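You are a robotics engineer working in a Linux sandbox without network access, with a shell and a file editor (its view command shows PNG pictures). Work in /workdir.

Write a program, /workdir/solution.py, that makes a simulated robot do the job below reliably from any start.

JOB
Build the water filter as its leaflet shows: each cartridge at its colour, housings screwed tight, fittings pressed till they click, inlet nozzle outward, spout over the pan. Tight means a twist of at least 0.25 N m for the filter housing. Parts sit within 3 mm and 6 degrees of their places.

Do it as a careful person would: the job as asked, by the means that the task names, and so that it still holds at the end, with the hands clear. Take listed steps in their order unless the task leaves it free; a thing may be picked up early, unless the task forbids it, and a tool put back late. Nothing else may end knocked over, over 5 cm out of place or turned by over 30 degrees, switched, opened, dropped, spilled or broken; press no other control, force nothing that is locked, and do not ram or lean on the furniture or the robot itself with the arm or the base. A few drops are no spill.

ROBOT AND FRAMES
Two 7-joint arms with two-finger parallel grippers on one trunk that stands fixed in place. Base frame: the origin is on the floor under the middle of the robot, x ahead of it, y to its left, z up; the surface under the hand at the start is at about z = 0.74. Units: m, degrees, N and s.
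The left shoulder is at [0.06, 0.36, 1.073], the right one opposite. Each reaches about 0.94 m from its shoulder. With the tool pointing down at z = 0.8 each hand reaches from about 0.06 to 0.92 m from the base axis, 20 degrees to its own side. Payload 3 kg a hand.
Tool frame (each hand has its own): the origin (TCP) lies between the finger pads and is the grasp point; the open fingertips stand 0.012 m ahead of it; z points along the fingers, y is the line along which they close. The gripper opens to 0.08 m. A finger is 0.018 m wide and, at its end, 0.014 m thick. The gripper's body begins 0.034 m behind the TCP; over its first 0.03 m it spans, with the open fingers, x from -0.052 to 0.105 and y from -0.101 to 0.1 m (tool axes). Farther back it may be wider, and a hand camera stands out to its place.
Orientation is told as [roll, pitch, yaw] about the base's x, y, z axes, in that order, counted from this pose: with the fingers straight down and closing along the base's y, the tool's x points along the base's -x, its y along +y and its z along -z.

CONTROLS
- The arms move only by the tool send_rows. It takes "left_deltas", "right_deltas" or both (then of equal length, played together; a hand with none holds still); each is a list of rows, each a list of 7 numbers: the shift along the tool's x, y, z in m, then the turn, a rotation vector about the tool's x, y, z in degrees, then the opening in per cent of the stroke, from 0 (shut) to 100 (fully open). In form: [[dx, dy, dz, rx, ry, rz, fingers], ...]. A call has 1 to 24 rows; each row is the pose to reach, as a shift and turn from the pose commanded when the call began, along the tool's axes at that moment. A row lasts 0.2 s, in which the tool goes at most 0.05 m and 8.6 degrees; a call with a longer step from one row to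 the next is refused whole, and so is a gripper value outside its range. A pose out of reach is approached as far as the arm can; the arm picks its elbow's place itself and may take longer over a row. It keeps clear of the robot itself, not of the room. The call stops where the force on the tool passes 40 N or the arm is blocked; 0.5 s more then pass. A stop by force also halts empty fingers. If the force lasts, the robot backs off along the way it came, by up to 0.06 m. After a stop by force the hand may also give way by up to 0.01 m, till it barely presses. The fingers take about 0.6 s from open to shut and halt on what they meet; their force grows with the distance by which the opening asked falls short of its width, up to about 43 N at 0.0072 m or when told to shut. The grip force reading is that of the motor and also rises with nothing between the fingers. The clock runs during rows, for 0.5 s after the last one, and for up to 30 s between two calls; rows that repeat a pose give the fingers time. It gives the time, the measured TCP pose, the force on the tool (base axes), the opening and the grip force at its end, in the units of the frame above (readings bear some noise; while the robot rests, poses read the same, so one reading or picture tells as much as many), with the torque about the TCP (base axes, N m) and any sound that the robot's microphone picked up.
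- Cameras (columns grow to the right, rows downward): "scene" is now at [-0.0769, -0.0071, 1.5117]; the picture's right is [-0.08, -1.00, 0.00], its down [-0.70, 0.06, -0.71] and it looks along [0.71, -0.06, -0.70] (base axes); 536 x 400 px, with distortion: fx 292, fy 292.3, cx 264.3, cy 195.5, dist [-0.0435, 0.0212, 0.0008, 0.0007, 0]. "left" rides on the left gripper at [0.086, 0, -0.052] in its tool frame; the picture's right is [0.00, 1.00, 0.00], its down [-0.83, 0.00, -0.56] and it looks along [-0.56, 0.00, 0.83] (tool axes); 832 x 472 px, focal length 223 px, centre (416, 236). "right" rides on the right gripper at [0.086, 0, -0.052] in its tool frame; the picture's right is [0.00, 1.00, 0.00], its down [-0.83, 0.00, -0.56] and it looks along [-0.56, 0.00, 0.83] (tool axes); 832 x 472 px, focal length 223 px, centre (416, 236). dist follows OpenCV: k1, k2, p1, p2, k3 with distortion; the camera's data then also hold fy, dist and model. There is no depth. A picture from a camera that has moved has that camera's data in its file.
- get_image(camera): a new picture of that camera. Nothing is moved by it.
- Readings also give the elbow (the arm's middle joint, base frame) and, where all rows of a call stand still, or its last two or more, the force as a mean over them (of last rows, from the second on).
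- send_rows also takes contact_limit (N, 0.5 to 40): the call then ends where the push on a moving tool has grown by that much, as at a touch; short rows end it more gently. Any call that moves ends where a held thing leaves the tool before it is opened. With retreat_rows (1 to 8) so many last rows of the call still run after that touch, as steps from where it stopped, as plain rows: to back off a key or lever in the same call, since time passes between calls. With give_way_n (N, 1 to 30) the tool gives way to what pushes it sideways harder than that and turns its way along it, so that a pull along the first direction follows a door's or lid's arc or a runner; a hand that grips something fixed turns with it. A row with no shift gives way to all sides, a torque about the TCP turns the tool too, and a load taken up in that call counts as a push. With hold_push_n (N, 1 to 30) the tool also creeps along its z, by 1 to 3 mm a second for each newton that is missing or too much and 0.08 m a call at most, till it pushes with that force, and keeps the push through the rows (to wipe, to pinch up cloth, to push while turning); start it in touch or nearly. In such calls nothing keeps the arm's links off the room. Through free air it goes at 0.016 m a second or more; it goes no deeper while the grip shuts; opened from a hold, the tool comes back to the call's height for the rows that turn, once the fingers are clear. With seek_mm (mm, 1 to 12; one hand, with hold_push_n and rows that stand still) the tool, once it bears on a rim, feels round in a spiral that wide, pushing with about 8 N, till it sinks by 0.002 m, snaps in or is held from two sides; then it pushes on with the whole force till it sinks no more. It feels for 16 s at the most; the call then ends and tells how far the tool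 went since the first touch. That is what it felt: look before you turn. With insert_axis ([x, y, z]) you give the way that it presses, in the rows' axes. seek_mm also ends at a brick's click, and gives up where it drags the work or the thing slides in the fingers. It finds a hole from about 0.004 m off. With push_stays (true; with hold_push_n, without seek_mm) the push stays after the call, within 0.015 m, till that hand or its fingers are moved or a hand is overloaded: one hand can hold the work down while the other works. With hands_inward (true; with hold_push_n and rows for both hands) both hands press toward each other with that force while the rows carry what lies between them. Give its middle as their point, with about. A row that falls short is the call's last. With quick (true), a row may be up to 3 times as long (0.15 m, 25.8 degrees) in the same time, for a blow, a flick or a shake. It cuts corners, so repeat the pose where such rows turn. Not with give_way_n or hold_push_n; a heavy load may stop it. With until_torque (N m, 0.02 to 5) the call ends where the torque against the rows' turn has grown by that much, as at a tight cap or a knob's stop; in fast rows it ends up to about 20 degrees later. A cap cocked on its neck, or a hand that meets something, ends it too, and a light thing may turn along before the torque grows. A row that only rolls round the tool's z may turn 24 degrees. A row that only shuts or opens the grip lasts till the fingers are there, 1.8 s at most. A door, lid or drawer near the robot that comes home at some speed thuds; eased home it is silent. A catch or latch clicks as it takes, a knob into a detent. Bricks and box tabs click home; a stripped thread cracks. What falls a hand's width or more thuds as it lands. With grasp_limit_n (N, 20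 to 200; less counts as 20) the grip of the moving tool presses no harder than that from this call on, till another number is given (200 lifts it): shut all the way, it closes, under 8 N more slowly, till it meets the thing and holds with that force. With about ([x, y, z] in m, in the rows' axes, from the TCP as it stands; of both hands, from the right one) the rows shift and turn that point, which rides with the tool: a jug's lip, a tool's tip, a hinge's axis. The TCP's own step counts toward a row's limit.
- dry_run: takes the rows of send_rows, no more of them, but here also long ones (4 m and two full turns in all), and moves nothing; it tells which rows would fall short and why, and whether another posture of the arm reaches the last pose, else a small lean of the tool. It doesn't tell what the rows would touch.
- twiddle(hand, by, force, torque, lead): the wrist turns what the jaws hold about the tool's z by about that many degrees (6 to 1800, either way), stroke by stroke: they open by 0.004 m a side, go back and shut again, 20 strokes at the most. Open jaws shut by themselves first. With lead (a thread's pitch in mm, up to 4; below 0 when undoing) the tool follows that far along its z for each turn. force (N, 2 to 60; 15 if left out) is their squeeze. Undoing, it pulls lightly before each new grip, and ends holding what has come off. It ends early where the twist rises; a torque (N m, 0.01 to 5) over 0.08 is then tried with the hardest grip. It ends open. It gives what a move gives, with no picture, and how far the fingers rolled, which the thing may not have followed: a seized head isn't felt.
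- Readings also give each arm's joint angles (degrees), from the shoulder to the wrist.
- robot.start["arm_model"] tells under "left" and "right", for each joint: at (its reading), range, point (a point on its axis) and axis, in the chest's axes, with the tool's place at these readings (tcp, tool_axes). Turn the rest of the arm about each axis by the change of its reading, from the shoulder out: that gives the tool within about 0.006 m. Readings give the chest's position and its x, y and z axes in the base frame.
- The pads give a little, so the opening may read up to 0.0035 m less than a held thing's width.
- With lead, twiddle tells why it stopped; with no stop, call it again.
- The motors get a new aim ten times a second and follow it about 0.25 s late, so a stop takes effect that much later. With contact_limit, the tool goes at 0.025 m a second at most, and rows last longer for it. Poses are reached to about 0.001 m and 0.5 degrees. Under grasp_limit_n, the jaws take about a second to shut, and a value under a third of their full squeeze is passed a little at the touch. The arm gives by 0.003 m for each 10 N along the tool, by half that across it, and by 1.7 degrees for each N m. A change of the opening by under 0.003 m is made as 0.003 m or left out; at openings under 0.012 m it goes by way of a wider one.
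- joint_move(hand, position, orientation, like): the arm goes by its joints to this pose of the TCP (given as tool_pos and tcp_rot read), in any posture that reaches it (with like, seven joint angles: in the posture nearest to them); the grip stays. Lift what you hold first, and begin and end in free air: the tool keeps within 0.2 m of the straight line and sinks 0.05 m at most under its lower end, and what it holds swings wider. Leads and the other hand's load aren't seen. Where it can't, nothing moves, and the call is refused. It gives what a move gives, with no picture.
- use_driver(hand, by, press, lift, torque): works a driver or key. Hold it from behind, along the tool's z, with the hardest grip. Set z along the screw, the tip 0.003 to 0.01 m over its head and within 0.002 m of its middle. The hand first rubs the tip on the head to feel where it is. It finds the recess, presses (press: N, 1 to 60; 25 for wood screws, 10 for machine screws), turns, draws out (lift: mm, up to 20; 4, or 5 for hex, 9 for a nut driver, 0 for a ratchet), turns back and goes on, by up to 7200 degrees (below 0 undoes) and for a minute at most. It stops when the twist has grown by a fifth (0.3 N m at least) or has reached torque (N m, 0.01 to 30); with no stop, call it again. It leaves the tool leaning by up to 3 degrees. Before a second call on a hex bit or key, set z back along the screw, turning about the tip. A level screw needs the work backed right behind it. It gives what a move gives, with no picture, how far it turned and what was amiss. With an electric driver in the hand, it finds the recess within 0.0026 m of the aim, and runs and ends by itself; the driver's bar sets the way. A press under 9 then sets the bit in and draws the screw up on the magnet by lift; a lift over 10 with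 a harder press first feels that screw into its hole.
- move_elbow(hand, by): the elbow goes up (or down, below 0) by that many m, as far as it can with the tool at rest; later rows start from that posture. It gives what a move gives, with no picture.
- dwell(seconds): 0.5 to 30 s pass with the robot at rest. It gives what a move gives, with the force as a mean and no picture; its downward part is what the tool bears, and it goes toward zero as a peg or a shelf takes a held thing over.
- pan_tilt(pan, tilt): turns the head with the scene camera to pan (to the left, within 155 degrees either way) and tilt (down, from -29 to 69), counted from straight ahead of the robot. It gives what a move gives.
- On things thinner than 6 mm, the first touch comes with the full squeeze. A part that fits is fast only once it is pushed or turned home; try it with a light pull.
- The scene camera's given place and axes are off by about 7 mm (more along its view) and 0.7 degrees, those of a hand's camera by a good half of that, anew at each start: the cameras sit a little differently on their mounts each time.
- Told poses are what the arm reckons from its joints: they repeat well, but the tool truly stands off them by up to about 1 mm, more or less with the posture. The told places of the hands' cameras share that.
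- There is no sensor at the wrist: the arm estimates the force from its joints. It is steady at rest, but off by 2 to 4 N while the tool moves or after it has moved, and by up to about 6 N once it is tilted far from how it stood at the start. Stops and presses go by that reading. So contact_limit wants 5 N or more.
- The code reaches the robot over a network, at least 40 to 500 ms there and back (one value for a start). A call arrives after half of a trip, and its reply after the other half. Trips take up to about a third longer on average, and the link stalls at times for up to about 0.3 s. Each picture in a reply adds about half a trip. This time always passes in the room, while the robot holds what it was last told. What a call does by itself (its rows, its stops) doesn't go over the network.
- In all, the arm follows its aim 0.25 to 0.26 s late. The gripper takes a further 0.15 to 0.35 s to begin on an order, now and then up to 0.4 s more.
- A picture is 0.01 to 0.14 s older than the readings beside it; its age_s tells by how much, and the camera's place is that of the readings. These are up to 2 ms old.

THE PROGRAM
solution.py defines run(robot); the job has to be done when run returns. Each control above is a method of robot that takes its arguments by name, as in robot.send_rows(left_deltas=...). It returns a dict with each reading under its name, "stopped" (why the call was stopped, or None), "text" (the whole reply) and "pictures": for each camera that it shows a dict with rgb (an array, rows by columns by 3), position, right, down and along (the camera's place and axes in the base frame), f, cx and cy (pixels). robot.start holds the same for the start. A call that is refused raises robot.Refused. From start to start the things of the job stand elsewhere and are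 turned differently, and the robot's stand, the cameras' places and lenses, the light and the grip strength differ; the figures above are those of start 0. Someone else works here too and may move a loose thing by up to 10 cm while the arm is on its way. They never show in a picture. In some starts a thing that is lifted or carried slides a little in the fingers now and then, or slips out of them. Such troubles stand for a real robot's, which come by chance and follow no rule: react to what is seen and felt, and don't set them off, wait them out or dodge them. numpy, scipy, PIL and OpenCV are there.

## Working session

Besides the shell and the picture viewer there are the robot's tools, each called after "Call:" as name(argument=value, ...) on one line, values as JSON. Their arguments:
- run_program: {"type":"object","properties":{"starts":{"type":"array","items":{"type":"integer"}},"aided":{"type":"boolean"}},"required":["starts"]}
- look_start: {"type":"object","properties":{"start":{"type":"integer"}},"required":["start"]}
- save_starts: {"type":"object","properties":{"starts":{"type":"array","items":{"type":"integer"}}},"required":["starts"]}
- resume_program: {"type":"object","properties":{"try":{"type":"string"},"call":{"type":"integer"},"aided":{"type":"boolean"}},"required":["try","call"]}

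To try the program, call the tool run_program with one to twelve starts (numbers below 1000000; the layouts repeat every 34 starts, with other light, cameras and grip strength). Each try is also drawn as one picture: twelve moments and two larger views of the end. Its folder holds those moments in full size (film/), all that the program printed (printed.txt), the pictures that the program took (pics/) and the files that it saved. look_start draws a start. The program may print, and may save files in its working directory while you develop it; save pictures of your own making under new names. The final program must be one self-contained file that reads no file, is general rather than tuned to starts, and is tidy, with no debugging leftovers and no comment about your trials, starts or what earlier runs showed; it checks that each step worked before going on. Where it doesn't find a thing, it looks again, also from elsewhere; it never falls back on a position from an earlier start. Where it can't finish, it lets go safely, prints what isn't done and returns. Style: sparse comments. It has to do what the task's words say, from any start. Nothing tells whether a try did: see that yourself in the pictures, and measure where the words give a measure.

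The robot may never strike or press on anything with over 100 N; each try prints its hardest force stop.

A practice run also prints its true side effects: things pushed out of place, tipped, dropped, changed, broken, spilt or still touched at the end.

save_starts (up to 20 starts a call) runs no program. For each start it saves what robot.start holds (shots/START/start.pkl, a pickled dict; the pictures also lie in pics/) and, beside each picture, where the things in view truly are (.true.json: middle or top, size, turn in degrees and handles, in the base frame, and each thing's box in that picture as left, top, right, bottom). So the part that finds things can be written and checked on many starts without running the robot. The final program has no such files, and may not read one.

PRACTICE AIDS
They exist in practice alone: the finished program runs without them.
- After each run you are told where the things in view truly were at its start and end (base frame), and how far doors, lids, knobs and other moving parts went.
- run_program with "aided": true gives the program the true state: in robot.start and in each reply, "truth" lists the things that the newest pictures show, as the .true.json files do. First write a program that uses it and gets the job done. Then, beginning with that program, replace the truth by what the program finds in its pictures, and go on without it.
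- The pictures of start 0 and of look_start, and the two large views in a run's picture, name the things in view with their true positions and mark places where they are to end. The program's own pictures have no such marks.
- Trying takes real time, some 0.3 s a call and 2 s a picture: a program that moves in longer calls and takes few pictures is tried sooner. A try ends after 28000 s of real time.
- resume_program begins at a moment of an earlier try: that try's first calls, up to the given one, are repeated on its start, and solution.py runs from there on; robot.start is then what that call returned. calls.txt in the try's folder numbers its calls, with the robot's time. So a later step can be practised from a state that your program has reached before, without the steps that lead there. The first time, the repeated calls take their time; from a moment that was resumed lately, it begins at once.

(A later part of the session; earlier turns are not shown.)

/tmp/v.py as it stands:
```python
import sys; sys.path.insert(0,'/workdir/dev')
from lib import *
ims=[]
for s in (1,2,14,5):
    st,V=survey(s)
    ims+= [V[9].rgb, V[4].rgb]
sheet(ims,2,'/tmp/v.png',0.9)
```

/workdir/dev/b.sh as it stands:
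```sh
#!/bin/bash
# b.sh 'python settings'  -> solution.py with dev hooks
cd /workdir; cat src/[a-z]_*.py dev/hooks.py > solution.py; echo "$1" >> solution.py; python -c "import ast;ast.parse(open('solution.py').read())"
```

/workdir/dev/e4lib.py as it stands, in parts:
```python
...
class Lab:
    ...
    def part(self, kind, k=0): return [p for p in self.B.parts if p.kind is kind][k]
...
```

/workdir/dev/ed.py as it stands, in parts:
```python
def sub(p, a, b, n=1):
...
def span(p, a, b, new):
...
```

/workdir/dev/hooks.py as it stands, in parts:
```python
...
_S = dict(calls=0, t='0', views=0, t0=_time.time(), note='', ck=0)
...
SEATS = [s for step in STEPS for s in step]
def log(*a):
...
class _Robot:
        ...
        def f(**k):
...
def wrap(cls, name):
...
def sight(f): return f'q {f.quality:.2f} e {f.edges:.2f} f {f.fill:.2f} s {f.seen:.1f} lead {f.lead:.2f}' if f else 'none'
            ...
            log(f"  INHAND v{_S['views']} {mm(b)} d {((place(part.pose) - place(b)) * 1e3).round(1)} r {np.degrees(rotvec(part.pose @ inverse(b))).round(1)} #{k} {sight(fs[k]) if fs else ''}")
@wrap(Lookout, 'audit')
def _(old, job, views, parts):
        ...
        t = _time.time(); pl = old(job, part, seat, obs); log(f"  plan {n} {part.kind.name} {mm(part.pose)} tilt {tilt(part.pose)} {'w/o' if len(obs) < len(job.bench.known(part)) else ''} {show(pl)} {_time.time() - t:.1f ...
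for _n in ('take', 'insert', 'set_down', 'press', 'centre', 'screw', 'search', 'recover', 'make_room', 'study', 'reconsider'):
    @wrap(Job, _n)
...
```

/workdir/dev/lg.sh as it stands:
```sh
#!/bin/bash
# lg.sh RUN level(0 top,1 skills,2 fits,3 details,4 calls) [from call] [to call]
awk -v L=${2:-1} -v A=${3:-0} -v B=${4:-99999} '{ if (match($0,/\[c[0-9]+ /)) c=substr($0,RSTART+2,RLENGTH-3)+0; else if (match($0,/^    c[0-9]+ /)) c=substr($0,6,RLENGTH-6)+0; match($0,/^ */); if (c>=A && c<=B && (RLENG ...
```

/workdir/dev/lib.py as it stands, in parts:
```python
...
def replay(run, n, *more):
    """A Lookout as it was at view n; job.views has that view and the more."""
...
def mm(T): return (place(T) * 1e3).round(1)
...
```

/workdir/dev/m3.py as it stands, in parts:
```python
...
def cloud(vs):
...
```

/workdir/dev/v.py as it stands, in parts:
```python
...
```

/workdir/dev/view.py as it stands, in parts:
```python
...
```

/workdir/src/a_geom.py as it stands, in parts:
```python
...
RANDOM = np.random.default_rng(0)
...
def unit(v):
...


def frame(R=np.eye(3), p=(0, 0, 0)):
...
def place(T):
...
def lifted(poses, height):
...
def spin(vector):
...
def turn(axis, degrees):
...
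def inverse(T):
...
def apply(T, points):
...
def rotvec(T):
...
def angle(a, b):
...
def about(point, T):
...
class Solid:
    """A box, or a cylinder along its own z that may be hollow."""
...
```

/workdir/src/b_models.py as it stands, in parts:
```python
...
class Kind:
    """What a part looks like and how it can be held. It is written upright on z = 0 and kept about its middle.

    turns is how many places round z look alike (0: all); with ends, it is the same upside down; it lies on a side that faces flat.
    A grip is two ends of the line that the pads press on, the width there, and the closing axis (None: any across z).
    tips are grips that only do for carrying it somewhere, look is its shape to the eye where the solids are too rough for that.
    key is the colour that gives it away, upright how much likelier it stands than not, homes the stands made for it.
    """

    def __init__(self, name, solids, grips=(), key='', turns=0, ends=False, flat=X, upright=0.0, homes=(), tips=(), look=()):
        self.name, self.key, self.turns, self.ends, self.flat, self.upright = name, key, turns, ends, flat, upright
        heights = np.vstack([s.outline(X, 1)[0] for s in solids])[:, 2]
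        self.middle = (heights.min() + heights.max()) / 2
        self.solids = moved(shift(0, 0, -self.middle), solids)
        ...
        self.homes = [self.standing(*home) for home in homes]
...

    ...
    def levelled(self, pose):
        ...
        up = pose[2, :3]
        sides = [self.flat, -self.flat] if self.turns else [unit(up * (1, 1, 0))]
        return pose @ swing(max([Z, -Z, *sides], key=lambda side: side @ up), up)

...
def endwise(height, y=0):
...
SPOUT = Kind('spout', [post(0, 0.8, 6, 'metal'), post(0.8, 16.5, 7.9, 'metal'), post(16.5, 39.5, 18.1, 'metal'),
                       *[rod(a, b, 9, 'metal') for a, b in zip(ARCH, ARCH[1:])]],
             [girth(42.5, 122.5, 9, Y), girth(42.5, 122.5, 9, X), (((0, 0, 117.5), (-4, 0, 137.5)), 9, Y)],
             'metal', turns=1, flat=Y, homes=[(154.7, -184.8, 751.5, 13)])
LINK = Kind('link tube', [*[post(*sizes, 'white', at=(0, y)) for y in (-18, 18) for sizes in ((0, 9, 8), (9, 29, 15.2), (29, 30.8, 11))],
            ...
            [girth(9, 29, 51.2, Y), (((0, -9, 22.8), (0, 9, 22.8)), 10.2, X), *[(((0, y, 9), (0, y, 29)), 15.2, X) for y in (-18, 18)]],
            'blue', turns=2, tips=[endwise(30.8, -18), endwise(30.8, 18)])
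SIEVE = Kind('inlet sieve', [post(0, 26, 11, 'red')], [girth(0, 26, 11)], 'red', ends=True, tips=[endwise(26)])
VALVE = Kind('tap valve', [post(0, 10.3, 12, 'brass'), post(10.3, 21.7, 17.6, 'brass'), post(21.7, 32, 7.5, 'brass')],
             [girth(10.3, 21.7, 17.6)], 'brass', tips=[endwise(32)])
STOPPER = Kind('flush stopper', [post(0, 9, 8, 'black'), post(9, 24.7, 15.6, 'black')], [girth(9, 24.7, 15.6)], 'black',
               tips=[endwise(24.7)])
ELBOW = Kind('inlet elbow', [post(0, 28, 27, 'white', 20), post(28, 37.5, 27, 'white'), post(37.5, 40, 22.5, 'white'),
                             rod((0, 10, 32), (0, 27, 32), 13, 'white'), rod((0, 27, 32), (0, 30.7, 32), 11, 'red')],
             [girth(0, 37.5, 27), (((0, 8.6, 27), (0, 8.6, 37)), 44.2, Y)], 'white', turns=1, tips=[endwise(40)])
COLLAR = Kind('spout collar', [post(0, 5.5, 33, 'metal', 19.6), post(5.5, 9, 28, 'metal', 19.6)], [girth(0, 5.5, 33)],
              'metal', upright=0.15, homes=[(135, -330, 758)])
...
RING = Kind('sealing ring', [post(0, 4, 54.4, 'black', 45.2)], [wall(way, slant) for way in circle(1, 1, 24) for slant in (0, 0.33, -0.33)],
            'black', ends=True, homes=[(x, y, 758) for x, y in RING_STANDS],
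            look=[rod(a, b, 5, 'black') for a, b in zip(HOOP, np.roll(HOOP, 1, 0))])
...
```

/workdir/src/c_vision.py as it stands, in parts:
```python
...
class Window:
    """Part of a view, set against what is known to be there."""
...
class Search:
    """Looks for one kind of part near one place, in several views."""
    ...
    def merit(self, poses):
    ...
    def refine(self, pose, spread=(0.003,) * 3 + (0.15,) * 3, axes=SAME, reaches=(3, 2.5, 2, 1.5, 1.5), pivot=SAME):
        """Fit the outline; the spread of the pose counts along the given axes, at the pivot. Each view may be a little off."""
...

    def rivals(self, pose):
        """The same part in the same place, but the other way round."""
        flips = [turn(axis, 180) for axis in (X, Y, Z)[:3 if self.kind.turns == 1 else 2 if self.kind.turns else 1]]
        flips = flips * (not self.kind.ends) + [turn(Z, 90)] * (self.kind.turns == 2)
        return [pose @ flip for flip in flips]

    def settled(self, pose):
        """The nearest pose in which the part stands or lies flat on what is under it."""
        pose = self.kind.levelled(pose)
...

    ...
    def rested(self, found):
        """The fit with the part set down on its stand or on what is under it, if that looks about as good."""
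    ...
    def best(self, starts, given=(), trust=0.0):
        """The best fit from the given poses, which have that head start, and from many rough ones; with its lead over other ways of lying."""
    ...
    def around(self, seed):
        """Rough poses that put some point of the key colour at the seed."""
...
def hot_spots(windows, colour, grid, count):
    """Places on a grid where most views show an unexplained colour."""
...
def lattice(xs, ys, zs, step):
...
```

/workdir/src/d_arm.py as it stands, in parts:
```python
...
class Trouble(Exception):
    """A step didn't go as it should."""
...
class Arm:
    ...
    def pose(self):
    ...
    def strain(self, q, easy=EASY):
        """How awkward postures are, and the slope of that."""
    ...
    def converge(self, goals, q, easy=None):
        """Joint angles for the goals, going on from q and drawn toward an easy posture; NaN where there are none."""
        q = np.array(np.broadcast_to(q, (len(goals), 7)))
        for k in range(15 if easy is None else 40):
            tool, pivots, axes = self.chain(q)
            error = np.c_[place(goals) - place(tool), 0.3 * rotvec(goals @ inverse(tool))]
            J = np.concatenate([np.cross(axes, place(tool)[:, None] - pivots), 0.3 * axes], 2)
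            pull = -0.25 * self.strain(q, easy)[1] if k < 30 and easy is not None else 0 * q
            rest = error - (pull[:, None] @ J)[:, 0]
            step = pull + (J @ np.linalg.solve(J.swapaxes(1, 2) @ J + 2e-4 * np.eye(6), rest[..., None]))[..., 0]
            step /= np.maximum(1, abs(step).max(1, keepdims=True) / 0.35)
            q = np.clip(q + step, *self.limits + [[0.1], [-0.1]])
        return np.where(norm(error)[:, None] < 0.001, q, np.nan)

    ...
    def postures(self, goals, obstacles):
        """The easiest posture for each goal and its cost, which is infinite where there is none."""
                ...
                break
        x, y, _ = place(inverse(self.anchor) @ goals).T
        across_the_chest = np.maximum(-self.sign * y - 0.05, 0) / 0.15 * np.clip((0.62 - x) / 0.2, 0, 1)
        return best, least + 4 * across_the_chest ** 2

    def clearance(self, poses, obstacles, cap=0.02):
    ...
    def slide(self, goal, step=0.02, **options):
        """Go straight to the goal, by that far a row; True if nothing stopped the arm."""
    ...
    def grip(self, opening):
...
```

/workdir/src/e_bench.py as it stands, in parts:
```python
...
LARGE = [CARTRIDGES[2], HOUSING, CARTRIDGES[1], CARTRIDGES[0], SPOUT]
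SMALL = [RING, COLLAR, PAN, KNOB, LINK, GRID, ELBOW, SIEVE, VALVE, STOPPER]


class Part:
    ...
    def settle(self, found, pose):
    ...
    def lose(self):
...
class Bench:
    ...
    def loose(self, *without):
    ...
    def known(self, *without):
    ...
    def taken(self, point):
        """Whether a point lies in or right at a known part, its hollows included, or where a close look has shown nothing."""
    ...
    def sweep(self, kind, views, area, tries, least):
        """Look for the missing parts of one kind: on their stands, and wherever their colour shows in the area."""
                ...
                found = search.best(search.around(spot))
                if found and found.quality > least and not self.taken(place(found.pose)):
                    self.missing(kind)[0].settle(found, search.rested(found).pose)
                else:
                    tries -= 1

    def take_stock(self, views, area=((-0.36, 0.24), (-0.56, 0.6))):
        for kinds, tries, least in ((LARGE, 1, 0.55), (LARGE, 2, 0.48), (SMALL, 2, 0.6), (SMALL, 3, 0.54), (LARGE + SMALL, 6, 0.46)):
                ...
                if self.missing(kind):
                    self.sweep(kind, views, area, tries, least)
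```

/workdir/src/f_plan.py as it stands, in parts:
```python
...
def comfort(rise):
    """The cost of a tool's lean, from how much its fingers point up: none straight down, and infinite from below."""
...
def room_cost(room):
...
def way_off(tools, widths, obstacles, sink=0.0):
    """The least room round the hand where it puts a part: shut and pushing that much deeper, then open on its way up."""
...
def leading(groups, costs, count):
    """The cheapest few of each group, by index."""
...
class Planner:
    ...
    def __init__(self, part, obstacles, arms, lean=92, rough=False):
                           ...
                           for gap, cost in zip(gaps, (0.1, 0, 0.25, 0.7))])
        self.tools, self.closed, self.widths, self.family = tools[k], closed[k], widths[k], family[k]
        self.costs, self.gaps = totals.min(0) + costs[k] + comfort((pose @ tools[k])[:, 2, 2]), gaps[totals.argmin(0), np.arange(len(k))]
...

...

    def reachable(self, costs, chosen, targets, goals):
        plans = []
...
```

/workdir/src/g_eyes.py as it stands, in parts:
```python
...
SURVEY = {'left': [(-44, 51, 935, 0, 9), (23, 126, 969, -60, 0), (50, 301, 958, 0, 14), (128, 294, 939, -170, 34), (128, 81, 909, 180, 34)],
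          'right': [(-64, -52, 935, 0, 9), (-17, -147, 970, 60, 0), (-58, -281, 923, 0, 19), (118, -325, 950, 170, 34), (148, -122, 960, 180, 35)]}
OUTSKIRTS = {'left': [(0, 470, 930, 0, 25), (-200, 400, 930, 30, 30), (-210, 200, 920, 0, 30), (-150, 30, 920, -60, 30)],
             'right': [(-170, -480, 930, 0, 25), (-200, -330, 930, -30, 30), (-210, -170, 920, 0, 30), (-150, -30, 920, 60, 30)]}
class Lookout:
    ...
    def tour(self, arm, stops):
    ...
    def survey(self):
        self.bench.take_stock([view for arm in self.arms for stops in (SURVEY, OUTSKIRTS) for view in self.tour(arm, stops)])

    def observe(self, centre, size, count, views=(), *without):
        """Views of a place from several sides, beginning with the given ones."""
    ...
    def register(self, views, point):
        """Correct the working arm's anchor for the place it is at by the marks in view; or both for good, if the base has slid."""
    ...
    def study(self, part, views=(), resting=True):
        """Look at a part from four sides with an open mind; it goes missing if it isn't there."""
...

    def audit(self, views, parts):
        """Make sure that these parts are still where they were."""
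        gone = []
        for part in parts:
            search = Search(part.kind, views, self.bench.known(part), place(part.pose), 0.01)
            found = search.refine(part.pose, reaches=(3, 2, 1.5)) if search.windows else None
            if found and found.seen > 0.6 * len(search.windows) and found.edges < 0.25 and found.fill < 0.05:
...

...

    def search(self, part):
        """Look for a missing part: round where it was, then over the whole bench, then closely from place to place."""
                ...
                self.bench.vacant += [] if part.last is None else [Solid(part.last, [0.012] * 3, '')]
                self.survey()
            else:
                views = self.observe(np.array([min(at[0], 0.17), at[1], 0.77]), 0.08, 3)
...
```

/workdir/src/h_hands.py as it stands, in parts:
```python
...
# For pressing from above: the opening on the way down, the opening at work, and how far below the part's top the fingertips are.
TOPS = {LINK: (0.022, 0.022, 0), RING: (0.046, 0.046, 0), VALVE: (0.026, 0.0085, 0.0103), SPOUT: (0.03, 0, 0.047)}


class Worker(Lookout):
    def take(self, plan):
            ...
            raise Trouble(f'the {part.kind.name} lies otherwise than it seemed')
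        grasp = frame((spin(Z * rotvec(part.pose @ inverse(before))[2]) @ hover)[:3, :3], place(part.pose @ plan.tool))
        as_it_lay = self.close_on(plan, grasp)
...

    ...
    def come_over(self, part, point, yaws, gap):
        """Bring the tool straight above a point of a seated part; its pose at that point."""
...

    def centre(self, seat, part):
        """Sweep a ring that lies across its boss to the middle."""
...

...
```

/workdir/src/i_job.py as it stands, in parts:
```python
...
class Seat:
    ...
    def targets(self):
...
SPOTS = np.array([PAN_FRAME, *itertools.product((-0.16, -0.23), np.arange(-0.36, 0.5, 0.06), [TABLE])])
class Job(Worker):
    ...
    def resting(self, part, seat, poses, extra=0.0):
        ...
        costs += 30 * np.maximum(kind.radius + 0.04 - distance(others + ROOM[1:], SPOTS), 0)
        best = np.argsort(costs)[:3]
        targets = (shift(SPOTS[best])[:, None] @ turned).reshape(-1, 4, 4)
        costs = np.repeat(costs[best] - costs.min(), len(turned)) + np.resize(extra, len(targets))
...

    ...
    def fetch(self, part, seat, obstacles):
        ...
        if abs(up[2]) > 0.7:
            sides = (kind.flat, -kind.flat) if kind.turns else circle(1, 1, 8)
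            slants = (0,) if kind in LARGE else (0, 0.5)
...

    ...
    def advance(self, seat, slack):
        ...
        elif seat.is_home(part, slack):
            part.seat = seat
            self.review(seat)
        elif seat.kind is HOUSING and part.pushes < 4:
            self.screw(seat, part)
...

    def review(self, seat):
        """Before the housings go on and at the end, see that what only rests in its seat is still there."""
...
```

```bash
cd /workdir; cat > dev/t9.py <<'E'
from lib import *
job=replay('025_start10',91,92,93); b=job.bench; kind=RING
at=(-0.044,0.34)
grid=lattice(*[(m-0.17,m+0.17) for m in at],(0.744,0.817),0.004)
for spot in hot_spots([Window(v,b.known()) for v in job.views],'black',grid,14):
    s=Search(kind,job.views,b.known(),spot,kind.radius); t=time.time(); f=s.best(s.around(spot))
    print((spot*1e3).round(),b.taken(spot),mm(f.pose),'tilt %.0f q %.2f e %.2f f %.2f merit %.2f seen %.1f'%(angle(f.pose[:3,2],Z),f.quality,f.edges,f.fill,f.merit,f.seen),b.taken(place(f.pose)),'%.1fs'%(time.time()-t))
E
dev/py dev/t9.py; grep -h "FOUND" runs/025_start*/log.txt runs/024_start*/log.txt | grep -v "least 0.6\|least 0.55" | grep -v sediment | cut -c1-130 | sort | uniq | head -40
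```

```text
[-214.  434.  816.] False [-232.8  413.4  766.2] tilt 101 q -0.00 e 0.09 f -0.89 merit -0.39 seen 0.4 False 0.2s
[-214.  406.  816.] False [-246.8  420.3  808.7] tilt 46 q 0.00 e 0.15 f 0.91 merit -0.30 seen 1.6 False 0.2s
[-214.  254.  816.] False [-220.1  246.2  765. ] tilt 87 q -0.00 e 0.15 f -0.89 merit -0.41 seen 0.4 False 0.2s
[-214.  358.  816.] False [-228.3  403.7  815.5] tilt 44 q 0.00 e 0.15 f 0.86 merit -0.35 seen 2.0 False 0.2s
[-214.  338.  816.] False [-225.1  312.1  759.8] tilt 137 q -0.00 e 0.12 f -0.87 merit -0.34 seen 0.3 False 0.2s
[-62. 362. 752.] False [-44.6 346.5 758.2] tilt 15 q 0.81 e 0.71 f 0.67 merit 0.77 seen 3.4 False 0.5s
[126. 218. 760.] False [135.1 192.8 753.2] tilt 6 q 0.00 e 0.56 f 0.72 merit 0.15 seen 0.5 True 0.8s
[ 46. 394. 808.] True [ 76.4 410.  804.4] tilt 99 q 0.00 e 0.46 f 0.49 merit 0.13 seen 0.7 False 1.4s
[ 74. 406. 800.] False [ 74.3 413.2 812.2] tilt 82 q 0.70 e 0.60 f 0.83 merit 0.62 seen 0.7 False 0.4s
[-30. 366. 752.] False [-44.6 346.5 758.2] tilt 15 q 0.81 e 0.71 f 0.68 merit 0.84 seen 3.7 False 0.5s
[106. 282. 816.] False [103.4 260.1 799.8] tilt 43 q 0.55 e 0.45 f 0.60 merit 0.25 seen 0.4 False 0.5s
[ 78. 330. 804.] False [ 86.2 305.7 822.2] tilt 90 q 0.00 e 0.66 f -0.51 merit -0.21 seen 0.6 False 0.5s
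[126. 294. 800.] False [104.  261.4 799.6] tilt 42 q 0.52 e 0.42 f 0.68 merit 0.29 seen 0.4 False 0.6s
[ 86. 302. 756.] True [ 89.2 294.8 780. ] tilt 91 q 0.00 e 0.49 f -0.41 merit -0.23 seen 0.8 True 0.9s
  FOUND drip grid (-121.0 -353.2 752.3) tilt 0 az 59 least 0.58 last q 0.82 e 0.72 f 0.72 s 3.3 lead 0.43
  FOUND drip grid (-196.4 -206.9 752.3) tilt 0 az 114 least 0.58 last q 0.81 e 0.71 f 0.65 s 2.8 lead 0.42
  FOUND drip grid (-72.2 -369.2 761.2) tilt 0 az -178 least 0.54 last q 0.84 e 0.74 f 0.88 s 4.5 lead 0.32
  FOUND drip grid (18.8 -301.2 761.3) tilt 0 az -163 least 0.58 last q 0.76 e 0.66 f 0.81 s 2.7 lead 0.39
  FOUND drip pan (-195.2 -156.5 749.0) tilt 0 az -9 least 0.54 last q 0.76 e 0.68 f 0.34 s 5.8 lead 0.39
  FOUND drip pan (-50.7 -278.3 758.0) tilt 0 az -115 least 0.54 last q 0.60 e 0.50 f 0.78 s 4.3 lead 0.04
  FOUND filter housing (106.1 383.9 776.6) tilt 90 az -102 least 0.48 last q 0.64 e 0.54 f 0.83 s 4.7 lead 0.46
  FOUND filter housing (106.1 384.0 776.5) tilt 90 az -102 least 0.48 last q 0.65 e 0.55 f 0.82 s 4.7 lead 0.44
  FOUND filter housing (106.2 384.1 776.6) tilt 90 az -102 least 0.48 last q 0.61 e 0.51 f 0.83 s 4.7 lead 0.41
  FOUND filter housing (152.4 290.6 776.6) tilt 90 az 158 least 0.48 last q 0.74 e 0.64 f 0.73 s 4.0 lead 0.18
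  FOUND filter housing (205.4 152.5 771.4) tilt 86 az -108 least 0.58 last q 0.71 e 0.61 f 0.74 s 3.9 lead 0.45
  FOUND filter housing (205.5 152.4 771.6) tilt 86 az -108 least 0.58 last q 0.72 e 0.62 f 0.75 s 3.8 lead 0.48
  FOUND filter housing (205.5 152.4 771.7) tilt 86 az -108 least 0.58 last q 0.71 e 0.61 f 0.81 s 3.5 lead 0.48
  FOUND filter housing (205.5 152.4 771.8) tilt 86 az -108 least 0.58 last q 0.68 e 0.58 f 0.75 s 3.1 lead 0.41
  FOUND filter housing (205.5 152.5 771.5) tilt 86 az -108 least 0.58 last q 0.70 e 0.60 f 0.77 s 3.8 lead 0.47
  FOUND filter housing (205.5 152.7 771.7) tilt 86 az -108 least 0.58 last q 0.72 e 0.62 f 0.78 s 3.7 lead 0.56
  FOUND filter housing (205.6 152.2 771.6) tilt 86 az -108 least 0.58 last q 0.71 e 0.61 f 0.78 s 3.6 lead 0.53
  FOUND filter housing (205.7 152.5 771.5) tilt 86 az -108 least 0.58 last q 0.71 e 0.61 f 0.78 s 3.6 lead 0.57
  FOUND filter housing (205.8 152.1 771.8) tilt 86 az -108 least 0.58 last q 0.70 e 0.60 f 0.79 s 3.5 lead 0.58
  FOUND filter housing (205.9 152.2 775.0) tilt 90 az -108 least 0.58 last q 0.72 e 0.62 f 0.75 s 3.9 lead 0.51
  FOUND filter housing (206.2 152.0 774.6) tilt 90 az -108 least 0.58 last q 0.64 e 0.54 f 0.79 s 2.9 lead 0.31
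  FOUND filter housing (223.4 129.6 768.2) tilt 90 az -90 least 0.58 last q 0.62 e 0.52 f 0.51 s 4.4 lead 0.19
  FOUND filter housing (223.4 129.6 768.2) tilt 90 az -90 least 0.58 last q 0.68 e 0.58 f 0.53 s 4.6 lead 0.33
  FOUND filter housing (223.5 129.5 768.3) tilt 90 az -90 least 0.58 last q 0.69 e 0.59 f 0.52 s 4.5 lead 0.36
  FOUND filter housing (223.5 130.0 769.3) tilt 90 az -90 least 0.58 last q 0.65 e 0.55 f 0.43 s 3.3 lead 0.02
  FOUND filter housing (223.7 129.4 768.5) tilt 90 az -90 least 0.58 last q 0.64 e 0.54 f 0.49 s 4.4 lead 0.18
  FOUND filter housing (223.7 129.7 768.6) tilt 90 az -90 least 0.58 last q 0.68 e 0.58 f 0.53 s 4.6 lead 0.34
  FOUND flush stopper (-26.1 -129.5 787.8) tilt 90 az 22 least 0.58 last q 0.69 e 0.59 f 0.58 s 3.7 lead 0.34
  FOUND flush stopper (198.0 -89.0 747.8) tilt 90 az -57 least 0.54 last q 0.69 e 0.63 f 0.24 s 9.1 lead 0.37
  FOUND flush stopper (216.7 -181.2 747.8) tilt 90 az -132 least 0.46 last q 0.63 e 0.59 f 0.19 s 10.7 lead 0.25
  FOUND flush stopper (219.0 -146.9 747.8) tilt 90 az -101 least 0.58 last q 0.67 e 0.57 f 0.91 s 3.5 lead 0.53
  FOUND flush stopper (219.1 -146.6 747.8) tilt 90 az -99 least 0.58 last q 0.69 e 0.59 f 0.89 s 3.9 lead 0.61
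  FOUND flush stopper (219.2 -146.5 747.7) tilt 90 az -98 least 0.58 last q 0.69 e 0.59 f 0.87 s 3.9 lead 0.61
  FOUND flush stopper (219.2 -146.7 747.7) tilt 90 az -99 least 0.58 last q 0.68 e 0.58 f 0.87 s 3.9 lead 0.60
  FOUND flush stopper (219.2 -146.7 747.8) tilt 90 az -99 least 0.58 last q 0.71 e 0.61 f 0.89 s 4.0 lead 0.66
  FOUND flush stopper (219.2 -146.8 747.8) tilt 90 az -98 least 0.58 last q 0.72 e 0.62 f 0.86 s 3.9 lead 0.66
  FOUND flush stopper (219.2 -147.2 747.7) tilt 90 az -100 least 0.58 last q 0.68 e 0.58 f 0.91 s 3.5 lead 0.57
  FOUND flush stopper (219.3 -147.0 747.8) tilt 90 az -100 least 0.58 last q 0.68 e 0.58 f 0.89 s 3.5 lead 0.60
  FOUND flush stopper (219.4 -146.8 747.7) tilt 90 az -99 least 0.58 last q 0.70 e 0.60 f 0.89 s 3.8 lead 0.65
  FOUND flush stopper (219.5 -146.8 747.7) tilt 90 az -99 least 0.58 last q 0.73 e 0.63 f 0.90 s 4.0 lead 0.72
```

```bash
cd /workdir; for a in "025_start15 367 384" "025_start15 263 280" "025_start8 40 58" "025_start10 108 125" "025_start17 124 142"; do set -- $a; echo "-- $a"; W=150 dev/lg.sh $1 4 $2 $3 | grep "TAKE\|LOCATE\|TROUBLE\|^    c" | grep -v "joint\|dwell" | tail -n 12 | head -n 9; done
```

```text
-- 025_start15 367 384
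    c369 911.0 l send_  p=(-55.0 -64.6 930.0) F=[-2.0, 0.0, -2.0] gap=42.6 
    c370 913.1 l send_  p=(-56.4 -65.1 940.5) F=[-1.0, -0.0, -2.0] gap=42.6 
    c376 928.0 l send_  p=(46.2 -248.9 819.1) F=[0.0, 1.0, -2.0] gap=42.6 
  LOCATE v[60, 61] inlet elbow (49.7 -249.6 769.0) -> (49.7 -249.7 769.0) tilt 180 turn 5.7 q 0.55 e 0.45 f 0.77 s 2.0 lead 0.20
    c379 937.0 l send_  p=(45.5 -248.5 818.9) F=[-1.0, 1.0, -2.0] gap=42.6 
    c380 939.2 l send_  p=(44.8 -248.5 781.6) F=[0.0, 1.0, -1.0] gap=42.6 
    c381 941.9 l send_ {'contact_limit': 7} p=(45.6 -248.8 778.0) F=[0.0, 2.0, -0.0] gap=42.6 
    c382 944.1 l send_  p=(46.0 -248.2 779.0) F=[-0.0, 2.0, -2.0] gap=0.0 
    c383 946.1 l send_  p=(46.0 -248.3 779.0) F=[-0.0, 2.0, -2.0] gap=42.9 
-- 025_start15 263 280
    c266 575.5 l send_  p=(-55.7 -29.8 939.7) F=[1.0, 1.0, -3.0] gap=47.9 
    c271 587.8 l send_  p=(199.3 88.0 795.2) F=[-0.0, -0.0, -0.0] gap=47.9 
  LOCATE v[44, 45] tap valve (193.5 89.2 748.8) -> (195.8 88.0 748.7) tilt 90 turn 1.0 q 0.65 e 0.55 f 0.97 s 2.0 lead 0.53
    c274 594.3 l send_  p=(201.2 87.1 794.9) F=[-1.0, -0.0, -0.0] gap=47.9 
    c275 595.9 l send_  p=(201.3 87.3 760.1) F=[-1.0, -0.0, 1.0] gap=47.9 
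    c276 597.9 l send_ {'contact_limit': 7} p=(201.1 87.1 754.6) F=[-1.0, 0.0, 1.0] gap=47.9 
    c277 600.3 l send_  p=(201.2 87.0 754.9) F=[-1.0, 0.0, 1.0] gap=23.4 
    c278 602.2 l send_  p=(201.2 87.0 754.9) F=[-1.0, 0.0, 1.0] gap=48.5 
 TROUBLE the fingers have missed the tap valve
-- 025_start8 40 58
    c48 111.3 l send_  p=(107.8 84.2 805.4) F=[1.0, -2.0, 1.0] gap=40.9 
  LOCATE v[11, 12] link tube (113.4 97.0 756.6) -> (114.2 97.0 756.6) tilt 90 turn 0.0 q 0.80 e 0.70 f 0.94 s 2.5 lead 1.00
    c51 114.7 l send_  p=(108.5 84.5 804.8) F=[2.0, -1.0, -0.0] gap=40.9 
    c52 115.7 l send_  p=(108.9 84.3 797.5) F=[-0.0, -1.0, 0.0] gap=40.9 
    c53 118.5 l send_ {'contact_limit': 9} p=(108.7 84.2 769.1) F=[-0.0, -2.0, 2.0] gap=40.9 
    c54 120.1 l send_ {'contact_limit': 7} p=(109.0 84.3 765.1) F=[1.0, -1.0, 3.0] gap=40.9 
    c55 121.5 l send_  p=(108.8 84.5 764.1) F=[1.0, -2.0, 3.0] gap=23.6 
    c56 122.9 l send_  p=(108.8 84.4 764.2) F=[2.0, -1.0, 2.0] gap=40.6 
 TROUBLE the fingers have missed the link tube
-- 025_start10 108 125
    c111 215.4 r send_  p=(-328.0 -305.6 1150.3) F=[-0.0, 0.0, -0.0] gap=67.1 
    c116 223.1 r send_  p=(-164.7 -2.0 796.1) F=[2.0, 1.0, -0.0] gap=67.1 
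  LOCATE v[20, 21] link tube (-159.5 -0.3 747.6) -> (-158.9 -0.6 747.6) tilt 90 turn 0.0 q 0.43 e 0.37 f 0.24 s 2.4 lead 0.86
    c119 226.4 r send_  p=(-163.8 -2.1 796.1) F=[2.0, 2.0, 0.0] gap=67.1 
    c120 227.5 r send_  p=(-164.5 -2.2 759.7) F=[0.0, 1.0, 0.0] gap=67.1 
    c121 228.9 r send_ {'contact_limit': 7} p=(-164.4 -2.6 755.9) F=[2.0, 1.0, 2.0] gap=67.1 
    c122 230.7 r send_  p=(-164.4 -2.5 756.0) F=[2.0, 1.0, 2.0] gap=0.0 
    c123 232.2 r send_  p=(-164.4 -2.5 756.0) F=[2.0, 1.0, 2.0] gap=66.7 
 TROUBLE the fingers have missed the link tube
-- 025_start17 124 142
    c127 253.9 l send_  p=(-51.7 93.2 939.2) F=[1.0, 1.0, -1.0] gap=61.5 
    c133 264.2 l send_  p=(201.6 73.7 795.6) F=[0.0, 0.0, -1.0] gap=61.5 
  LOCATE v[23, 24] link tube (213.0 74.8 747.6) -> (209.7 76.7 747.6) tilt 90 turn 0.3 q 0.86 e 0.76 f 0.91 s 2.5 lead 1.00
    c136 267.3 l send_  p=(198.4 76.6 795.2) F=[1.0, 2.0, -0.0] gap=61.5 
    c137 270.4 l send_ {'contact_limit': 9} p=(198.7 75.6 759.9) F=[1.0, 1.0, -1.0] gap=61.5 
    c138 271.9 l send_ {'contact_limit': 7} p=(198.8 75.6 756.0) F=[0.0, 2.0, -1.0] gap=61.5 
    c139 273.7 l send_  p=(198.6 75.6 755.3) F=[1.0, 1.0, -0.0] gap=0.0 ! ['stopped in row 1 (left hand): the held thing left the tool']
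    c140 275.2 l send_  p=(198.7 75.6 755.3) F=[1.0, 1.0, -0.0] gap=61.3 
 TROUBLE the fingers have missed the link tube
```

```bash
cd /workdir; dev/py dev/v.py 025_start15 40 -249 765 -55 7 60 61 62; cp dev/o.png /tmp/a.png; dev/py dev/v.py 025_start10 -160 0 748 -60 18 19 20 21; python -c "
import cv2,numpy as np
cv2.imwrite('/workdir/dev/o.png',np.vstack([cv2.imread('/tmp/a.png'),cv2.imread('/workdir/dev/o.png')]))"; W=150 dev/lg.sh 025_start10 3 90 108 | grep -v "plan\|audit"; grep "FOUND inlet elbow" runs/025_start15/log.txt
```

```text
  INHAND v17 (-4.1 0.0 7.5) d [-0.3  0.6 -0.6] r [-5.5  0.1 13.5] #15 q 0.75 e 0.65 f 0.82 s 1.3 lead 1.00
 SET_DOWN  [c95 t183.2 r644 u118]
  carried to (-160.0 0.0 747.9) tilt 90 lean 23 [c99 t191.8 r650 u119]
   lower 5 N -> -0.2 clicks 1 xy [ 0.1 -0.4]
  LOCATE v[18, 19] link tube (-159.9 -0.4 747.7) -> (-159.5 -0.3 747.6) tilt 90 turn 1.4 q 0.80 e 0.70 f 0.88 s 2.9 lead 1.00
== link tube (-50.0 26.0 797.7) [c108 t204.3 r659 u120]
 TAKE stand link tube 8.3 r w51+16 lean 15 tcp (-8.0 0.0 5.6) [c108 t204.3 r667 u123]
  FOUND inlet elbow (49.7 -249.6 769.0) tilt 180 az 73 least 0.54 last q 0.60 e 0.50 f 0.60 s 7.0 lead 0.16
```

View /workdir/dev/o.png

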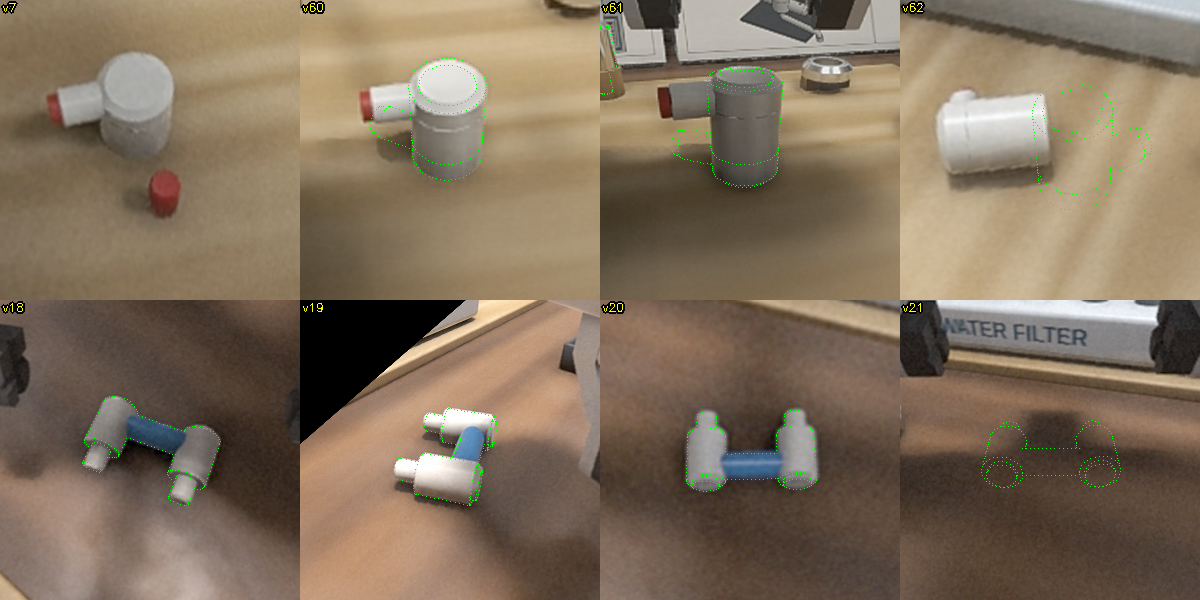

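```bash
cd /workdir; cp -r src /tmp/src_025; cat > /tmp/e.py <<'E'
from ed import sub, span
# joint limits
sub('d_arm.py', """        q = np.array(np.broadcast_to(q, (len(goals), 7)))
""", """        q, free = np.array(np.broadcast_to(q, (len(goals), 7))), np.ones(7)
""")
sub('d_arm.py', "0.3 * axes], 2)\n", "0.3 * axes], 2) * free[..., None]\n")
sub('d_arm.py', """            step /= np.maximum(1, abs(step).max(1, keepdims=True) / 0.35)
            q = np.clip(q + step, *self.limits + [[0.1], [-0.1]])
""", """            wanted = q + step / np.maximum(1, abs(step).max(1, keepdims=True) / 0.35)
            q = np.clip(wanted, *self.limits + [[0.1], [-0.1]])
            free = q == wanted
""")
sub('d_arm.py', """        x, y, _ = place(inverse(self.anchor) @ goals).T
        across_the_chest = np.maximum(-self.sign * y - 0.05, 0) / 0.15 * np.clip((0.62 - x) / 0.2, 0, 1)
        return best, least + 4 * across_the_chest ** 2
""", """        return best, least + self.crossing(goals)

    def crossing(self, goals):
        \"\"\"The cost of reaching across the chest.\"\"\"
        x, y, _ = place(inverse(self.anchor) @ goals).T
        return 4 * (np.maximum(-self.sign * y - 0.05, 0) / 0.15 * np.clip((0.62 - x) / 0.2, 0, 1)) ** 2
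""")
# planner: per-arm strains
span('f_plan.py', "        self.tools, self.closed, self.widths, self.family = tools[k]", "    def reachable", '''        costs, gaps = totals.min(0) + costs[k] + comfort((pose @ tools[k])[:, 2, 2]), gaps[totals.argmin(0), np.arange(len(k))]
        first, strains = k[leading(family[k], costs, 1)], np.full((len(families), len(arms)), np.inf)
        if len(first):
            strains[family[first]] = np.transpose([arm.postures(pose @ tools[first], obstacles)[1] for arm in arms])
        fit = np.isfinite(costs + strains[family[k]].min(1))
        self.costs, self.gaps, k = costs[fit], gaps[fit], k[fit]
        self.tools, self.closed, self.widths, self.family, self.strains = tools[k], closed[k], widths[k], family[k], strains[family[k]]

    def best(self, targets, extra, lean=1.0, sink=0.0):
        """The cheapest plan that brings the part to one of the targets, or None. The lean at the target is weighted."""
        if not len(targets) or not len(self.costs):
            return None
        bounds = self.costs[:, None] + lean * comfort(targets[:, 2, :3] @ self.closed[:, :3, 2].T).T + extra
        strains = 0.5 * np.minimum(*[strain[:, None] + arm.crossing(targets) for arm, strain in zip(self.arms, self.strains.T)])
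        hopes = bounds + strains + RANDOM.uniform(0, 0.3, bounds.shape)
        order = np.argsort(hopes, None)[:np.isfinite(hopes).sum()]
        plans, tried = [], set()
        for first in range(0, min(len(order), 20000), 1000):
            k, t = np.unravel_index(order[first:first + 1000], bounds.shape)
            if plans and min(plan.cost for plan in plans) < hopes[k, t].min() + 1.5:
                break
            room = way_off(targets[t] @ self.closed[k], self.widths[k], self.obstacles, sink)
            costs, pairs = bounds[k, t] + room_cost(room), self.family[k] * len(targets) + t
            best = sorted((n for n in leading(pairs, costs, 1) if pairs[n] not in tried), key=(costs + strains[k, t]).__getitem__)[:60]
            tried.update(pairs[best])
            plans += self.reachable(costs[best], k[best], targets[t[best]], (targets, extra)) if best else []
        return min(plans, key=lambda plan: plan.cost, default=None)

''')
sub('i_job.py', "        best = np.argsort(costs)[:3]\n", "        best = leading(SPOTS[:, 1] > 0.03, costs, 2)\n")
# resting sides
sub('b_models.py', "it lies on a side that faces flat.", "one of flats is up when it lies.")
sub('b_models.py', "ends=False, flat=X, upright", "ends=False, flats=(X, -X), upright")
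sub('b_models.py', "self.ends, self.flat, self.upright = name, key, turns, ends, flat, upright", "self.ends, self.flats, self.upright = name, key, turns, ends, unit(np.array(flats)), upright")
sub('b_models.py', "[self.flat, -self.flat] if self.turns", "self.flats if self.turns")
sub('b_models.py', "turns=1, flat=Y, homes", "turns=1, flats=[(0.02, side, -0.04) for side in (1, -1)], homes")
sub('b_models.py', "'white', turns=1, tips=[endwise(40)])", "'white', turns=1,\n             flats=[(side, -0.28, 0) for side in (1, -1)], upright=0.1, tips=[endwise(40)])")
sub('b_models.py', "tips=[endwise(30.8, -18), endwise(30.8, 18)])", "tips=[endwise(30.8, -18), endwise(30.8, 18), (((0, -9, 22.8), (0, 9, 22.8)), 10.2, Z),\n                                   *[(((0, y, 9), (0, y, 17)), 15.2, Y) for y in (-18, 18)]])")
sub('i_job.py', "sides = (kind.flat, -kind.flat) if kind.turns", "sides = kind.flats if kind.turns")
# rivals
span('c_vision.py', "    def rivals", "    def settled", '''    def rivals(self, pose):
        """The same part in the same place, but the other way round."""
        flips = [turn(axis, 180) for axis in (X, Y, Z)[:3 if self.kind.turns == 1 else 2 if self.kind.turns else 1]]
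        poses = [pose @ flip for flip in flips * (not self.kind.ends) + [turn(Z, 90)] * (self.kind.turns == 2)]
        rounds = [end @ turn(Z, np.arange(0, 360, 10)) for end in (pose, pose @ flips[0])] * (self.kind is ELBOW)
        return poses + [turned[self.merit(turned).argmax()] for turned in rounds]

''')
# sweep
sub('e_bench.py', """                if found and found.quality > least and not self.taken(place(found.pose)):
                    self.missing(kind)[0].settle(found, search.rested(found).pose)
                else:
                    tries -= 1
""", """                if not found or found.edges < 0.22:
                    continue
                afloat = kind.cloud.clearance(found.pose, self.known(*self.loose()))[0] > 0.007
                if found.quality > least + 0.2 * afloat and not self.taken(place(found.pose)):
                    self.missing(kind)[0].settle(found, search.rested(found).pose)
                else:
                    tries -= 1
""")
span('g_eyes.py', "    def search(self, part):", None, '''    def confirm(self, part):
        """Whether a part that seems to be found bears a close look; if not, that place counts as vacant."""
        with contextlib.suppress(Trouble):
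            self.study(part)
            return True
        self.bench.vacant.append(Solid(part.last, [0.012] * 3, ''))
        part.last = None
        return False

    def search(self, part):
        """Look for a missing part: round where it was, then over the whole bench, then closely from place to place."""
        places, self.bench.vacant = [] if part.last is None else [place(part.last)[:2]], []
        for at in places + [None, *itertools.product((0.16, 0.02), (-0.32, -0.16, 0, 0.16, 0.32))]:
            views = self.survey() if at is None else self.observe(np.array([min(at[0], 0.17), at[1], 0.77]), 0.08, 3)
            for least in (0.58, 0.52, 0.46):
                missing = self.bench.missing(part.kind)
                self.bench.sweep(part.kind, views, BENCH if at is None else [(middle - 0.17, middle + 0.17) for middle in at], 4, least)
                if any([self.confirm(p) for p in missing if p.pose is not None]):
                    return
''')
sub('g_eyes.py', "        self.bench.take_stock([view for arm in self.arms for stops in (SURVEY, OUTSKIRTS) for view in self.tour(arm, stops)])",
 "        return [view for arm in self.arms for stops in (SURVEY, OUTSKIRTS) for view in self.tour(arm, stops)]")
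sub('i_job.py', "            self.survey()\n", "            self.bench.take_stock(self.survey())\n")
sub('e_bench.py', "    def take_stock(self, views, area=((-0.36, 0.24), (-0.56, 0.6))):", "    def take_stock(self, views):")
sub('e_bench.py', "self.sweep(kind, views, area, tries, least)", "self.sweep(kind, views, BENCH, tries, least)")
sub('e_bench.py', "SIEVE, VALVE, STOPPER]\n", "SIEVE, VALVE, STOPPER]\nBENCH = (-0.36, 0.24), (-0.56, 0.6)\n")
sub('i_job.py', """            for part in parts:
                part.lose()
            raise Trouble(f"the {seat.kind.name} can't be got at")""", """            for part in parts:
                self.study(part)
            raise Trouble(f"the {seat.kind.name} can't be got at")""")
sub('h_hands.py', "        grasp = frame((spin(Z", "        self.audit(views[1:], [part])\n        grasp = frame((spin(Z")
E
cat dev/ed.py; dev/py /tmp/e.py
```

```text
def sub(p, a, b, n=1):
    p='/workdir/src/'+p if '/' not in p else p
    s=open(p).read(); assert s.count(a)>=1, (p,a[:60]); open(p,'w').write(s.replace(a,b,n))
def span(p, a, b, new):
    p='/workdir/src/'+p if '/' not in p else p
    s=open(p).read(); i=s.index(a); j=s.index(b,i) if b else len(s); open(p,'w').write(s[:i]+new+s[j:])
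```

```bash
cd /workdir; cat > /tmp/e.py <<'E'
from ed import sub, span
sub('h_hands.py', "        self.audit(views[1:], [part])\n", "        self.audit(views[1:], [] if studied else [part])\n")
sub('h_hands.py', "SPOUT: (0.03, 0, 0.047)}\n", """SPOUT: (0.03, 0, 0.047)}
# For turning a part in its socket: the place to hold it, the tool's yaw there, and the opening.
HANDLES = {ELBOW: ((0, 0, 0.008), 90, 0.045), SPOUT: ((-0.003, 0, 0.052), 0, 0.03)}
""")
sub('h_hands.py', "    def centre(self, seat, part):", '''    def swivel(self, seat, part, askew):
        """Turn the elbow or the spout back by that many degrees in its socket."""
        handle, yaw, gap = HANDLES[part.kind]
        tool = self.come_over(part, apply(part.pose, handle), askew + yaw + np.array([0, 180]), gap)
        arm = self.arm
        if not arm.slide(tool, 0.003, contact_limit=8):
            raise Trouble(f'the fingers have met the {part.kind.name}')
        arm.grip(0)
        arm.slide(about(place(seat.pose), turn(Z, -askew)) @ tool, 0.0005, until_torque=0.6)
        arm.grip(gap)
        arm.slide(lifted(arm.pose, 0.05))

    def centre(self, seat, part):''')
sub('g_eyes.py', "    def audit(self, views, parts):", '''    def bearing(self, seat, part):
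        """See by how many degrees a part that is home is turned in its seat."""
        views = self.observe(place(seat.pose), part.kind.radius, 2, [], part)
        self.register(views, place(seat.pose))
        search = Search(part.kind, views, self.bench.known(part), place(seat.pose), 0.01)
        fits = [search.refine(seat.pose @ turn(Z, yaw), (5e-4, 5e-4, 5e-4, 0.005, 0.005, 0.1)) for yaw in range(-40, 41, 5)]
        best = max(fits, key=lambda found: found.edges + found.fill / 2)
        if best.edges < 0.25:
            self.study(part, views, False)
            raise Trouble(f"the {part.kind.name} isn't to be seen in its seat")
        part.pose = best.pose
        return np.degrees(rotvec(best.pose @ inverse(seat.pose))[2])

    def audit(self, views, parts):''')
sub('i_job.py', """            part.seat = seat
            self.review(seat)
""", """            askew = self.bearing(seat, part) if seat.kind in HANDLES else 0
            if abs(askew) > 2.5 * slack:
                return self.swivel(seat, part, askew)
            part.seat = seat
            self.review(seat)
""")
sub('/workdir/dev/hooks.py', "'study', 'reconsider'):", "'study', 'reconsider', 'swivel'):")
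sub('/workdir/dev/hooks.py', "@wrap(Lookout, 'audit')", """@wrap(Lookout, 'bearing')
def _(old, job, seat, part):
    _S['refined'] = []; a = old(job, seat, part); f = next(f for _, f in _S['refined'] if f.pose is part.pose)
    log(f"  BEARING v{_S['views']} {part.kind.name} {a:.1f} {mm(part.pose)} tilt {angle(part.pose[:3, 2], Z):.1f} {sight(f)}"); return a
@wrap(Lookout, 'audit')""")
E
dev/py /tmp/e.py; sed -n '/def has/,/^STEPS/p' src/i_job.py; ls runs/025_start15/ck11*; cat > /tmp/set.py <<'E'
RESUME='/workdir/runs/025_start15/ck1120.pkl'
def _build(job):
    for kind in (ELBOW, SPOUT):
        p = next(p for p in job.bench.parts if p.kind is kind); seat = next(s for s in SEATS if s.kind is kind)
        a = job.bearing(seat, p); job.swivel(seat, p, a - (12 if kind is SPOUT else 0))
        a = job.bearing(seat, p)
        if kind is SPOUT:
            job.swivel(seat, p, a); job.bearing(seat, p)
Job.build = _build
E
tail -3 runs/025_start15/calls.txt; grep -n "DONE spout off" -A3 runs/025_start15/log.txt | cut -c1-150
```

```text
    def has(self, part):
        """Whether the part is in this seat, though maybe not home."""
        limits = 0.003 + self.kind.radius / 6, min(self.entry, 0.02), 6 if self.kind is ELBOW and not part.fast else 20
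        return np.all(np.less(self.misfit(part), (0.018, 0.02, 35) if self.kind is RING else limits))

    def is_home(self, part, slack):
        if self.snaps or self.kind is HOUSING and not part.fast:
            return part.fast
        limits = 0.0025, min(0.004, self.entry / 2), max(3, np.degrees(0.002 / self.kind.radius))
        return np.all(np.less(self.misfit(part), np.multiply(limits, slack + (part.fast and not self.hold))))


STEPS = [[Seat(LINK, (-50, 92), 782.3, 11, 5, True), Seat(LINK, (-50, 26), 782.3, 11, 5, True), Seat(SIEVE, (-50, 150), 779.5, 16, 5)],
runs/025_start15/ck1108.pkl
1118 3178.9 s send_rows
1119 3181.2 s joint_move
1120 3183.3 s joint_move
1407:DONE spout off [0. 0. 0.] turn 0.0 [c1117 t3176.1 r4198 u592]
1408- RECOVER  [c1117 t3176.1 r4198 u592]
1409-    c1118 3178.9 r send_  p=(-140.5 -212.2 930.1) F=[0.0, -0.0, -1.0] gap=35.3 
1410-    c1119 3181.2 r joint  p=(-172.6 -433.2 1089.8) F=[3.0, -0.0, -3.0] gap=35.3 dq=1 
```

```bash
cd /workdir; sed -i 's/ck1120/ck1108/' /tmp/set.py; dev/b.sh "$(cat /tmp/set.py)"
```

```text
(no output)
```

Call:
resume_program(try="025_start15", call=1108)

```text
start 15: the program ran to its end; ended at 3192 s after 17 calls; force stops 0; side effects: none; picture: runs/026_start15/film.png
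truly, at the start (base frame, m): sealing ring middle [0.583, 0.485, 0.76], turned -90.0 degrees; sediment cartridge middle [0.668, 0.442, 0.796], turned -90.0 degrees; sealing ring middle [0.583, 0.395, 0.76], turned -90.0 degrees; carbon cartridge middle [0.668, 0.374, 0.796], turned -90.0 degrees; sealing ring middle [0.678, -0.22, 0.76], turned -90.0 degrees; mineral cartridge middle [0.735, 0.542, 0.796], turned 144.0 degrees; inlet sieve middle [0.644, -0.108, 0.762], turned 105.0 degrees; drip pan middle [0.407, 0.037, 0.749], turned 19.0 degrees; drip grid middle [0.594, -0.235, 0.761], turned 15.0 degrees; spout collar middle [0.763, -0.185, 0.762], turned -90.0 degrees; filter housing middle [0.819, 0.501, 0.773], turned 0.0 degrees; filter housing middle [0.782, 0.406, 0.775], turned 0.0 degrees; filter housing middle [0.765, 0.334, 0.809], turned -90.0 degrees; link tube middle [0.829, 0.156, 0.747], turned 83.0 degrees; link tube middle [0.763, 0.031, 0.766], turned 93.0 degrees; inlet elbow middle [0.678, -0.096, 0.769], turned -90.0 degrees
truly, at the end (base frame, m): sealing ring middle [0.669, 0.271, 0.781], turned -89.0 degrees; sediment cartridge middle [0.668, 0.27, 0.838], turned -117.0 degrees; sealing ring middle [0.668, 0.185, 0.781], turned -89.0 degrees; carbon cartridge middle [0.668, 0.185, 0.838], turned -103.0 degrees; mineral cartridge middle [0.668, 0.101, 0.838], turned 76.0 degrees; drip pan middle [0.59, 0.011, 0.788], turned 90.0 degrees; drip grid middle [0.591, 0.011, 0.795], turned 90.0 degrees; spout collar middle [0.674, 0.011, 0.783], turned -60.0 degrees; filter housing middle [0.669, 0.101, 0.843], turned 47.0 degrees; filter housing middle [0.669, 0.186, 0.843], turned 2.0 degrees; filter housing middle [0.668, 0.271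, 0.843], turned 68.0 degrees; link tube middle [0.579, 0.171, 0.798], turned 90.0 degrees; link tube middle [0.579, 0.237, 0.798], turned 90.0 degrees; inlet elbow middle [0.576, 0.304, 0.799], turned -74.0 degrees; flush stopper middle [0.579, 0.121, 0.795], turned -148.0 degrees; tap knob middle [0.579, 0.079, 0.811], turned -50.0 degrees
Stopped: the place is out of reach
Not fitted: spout
```

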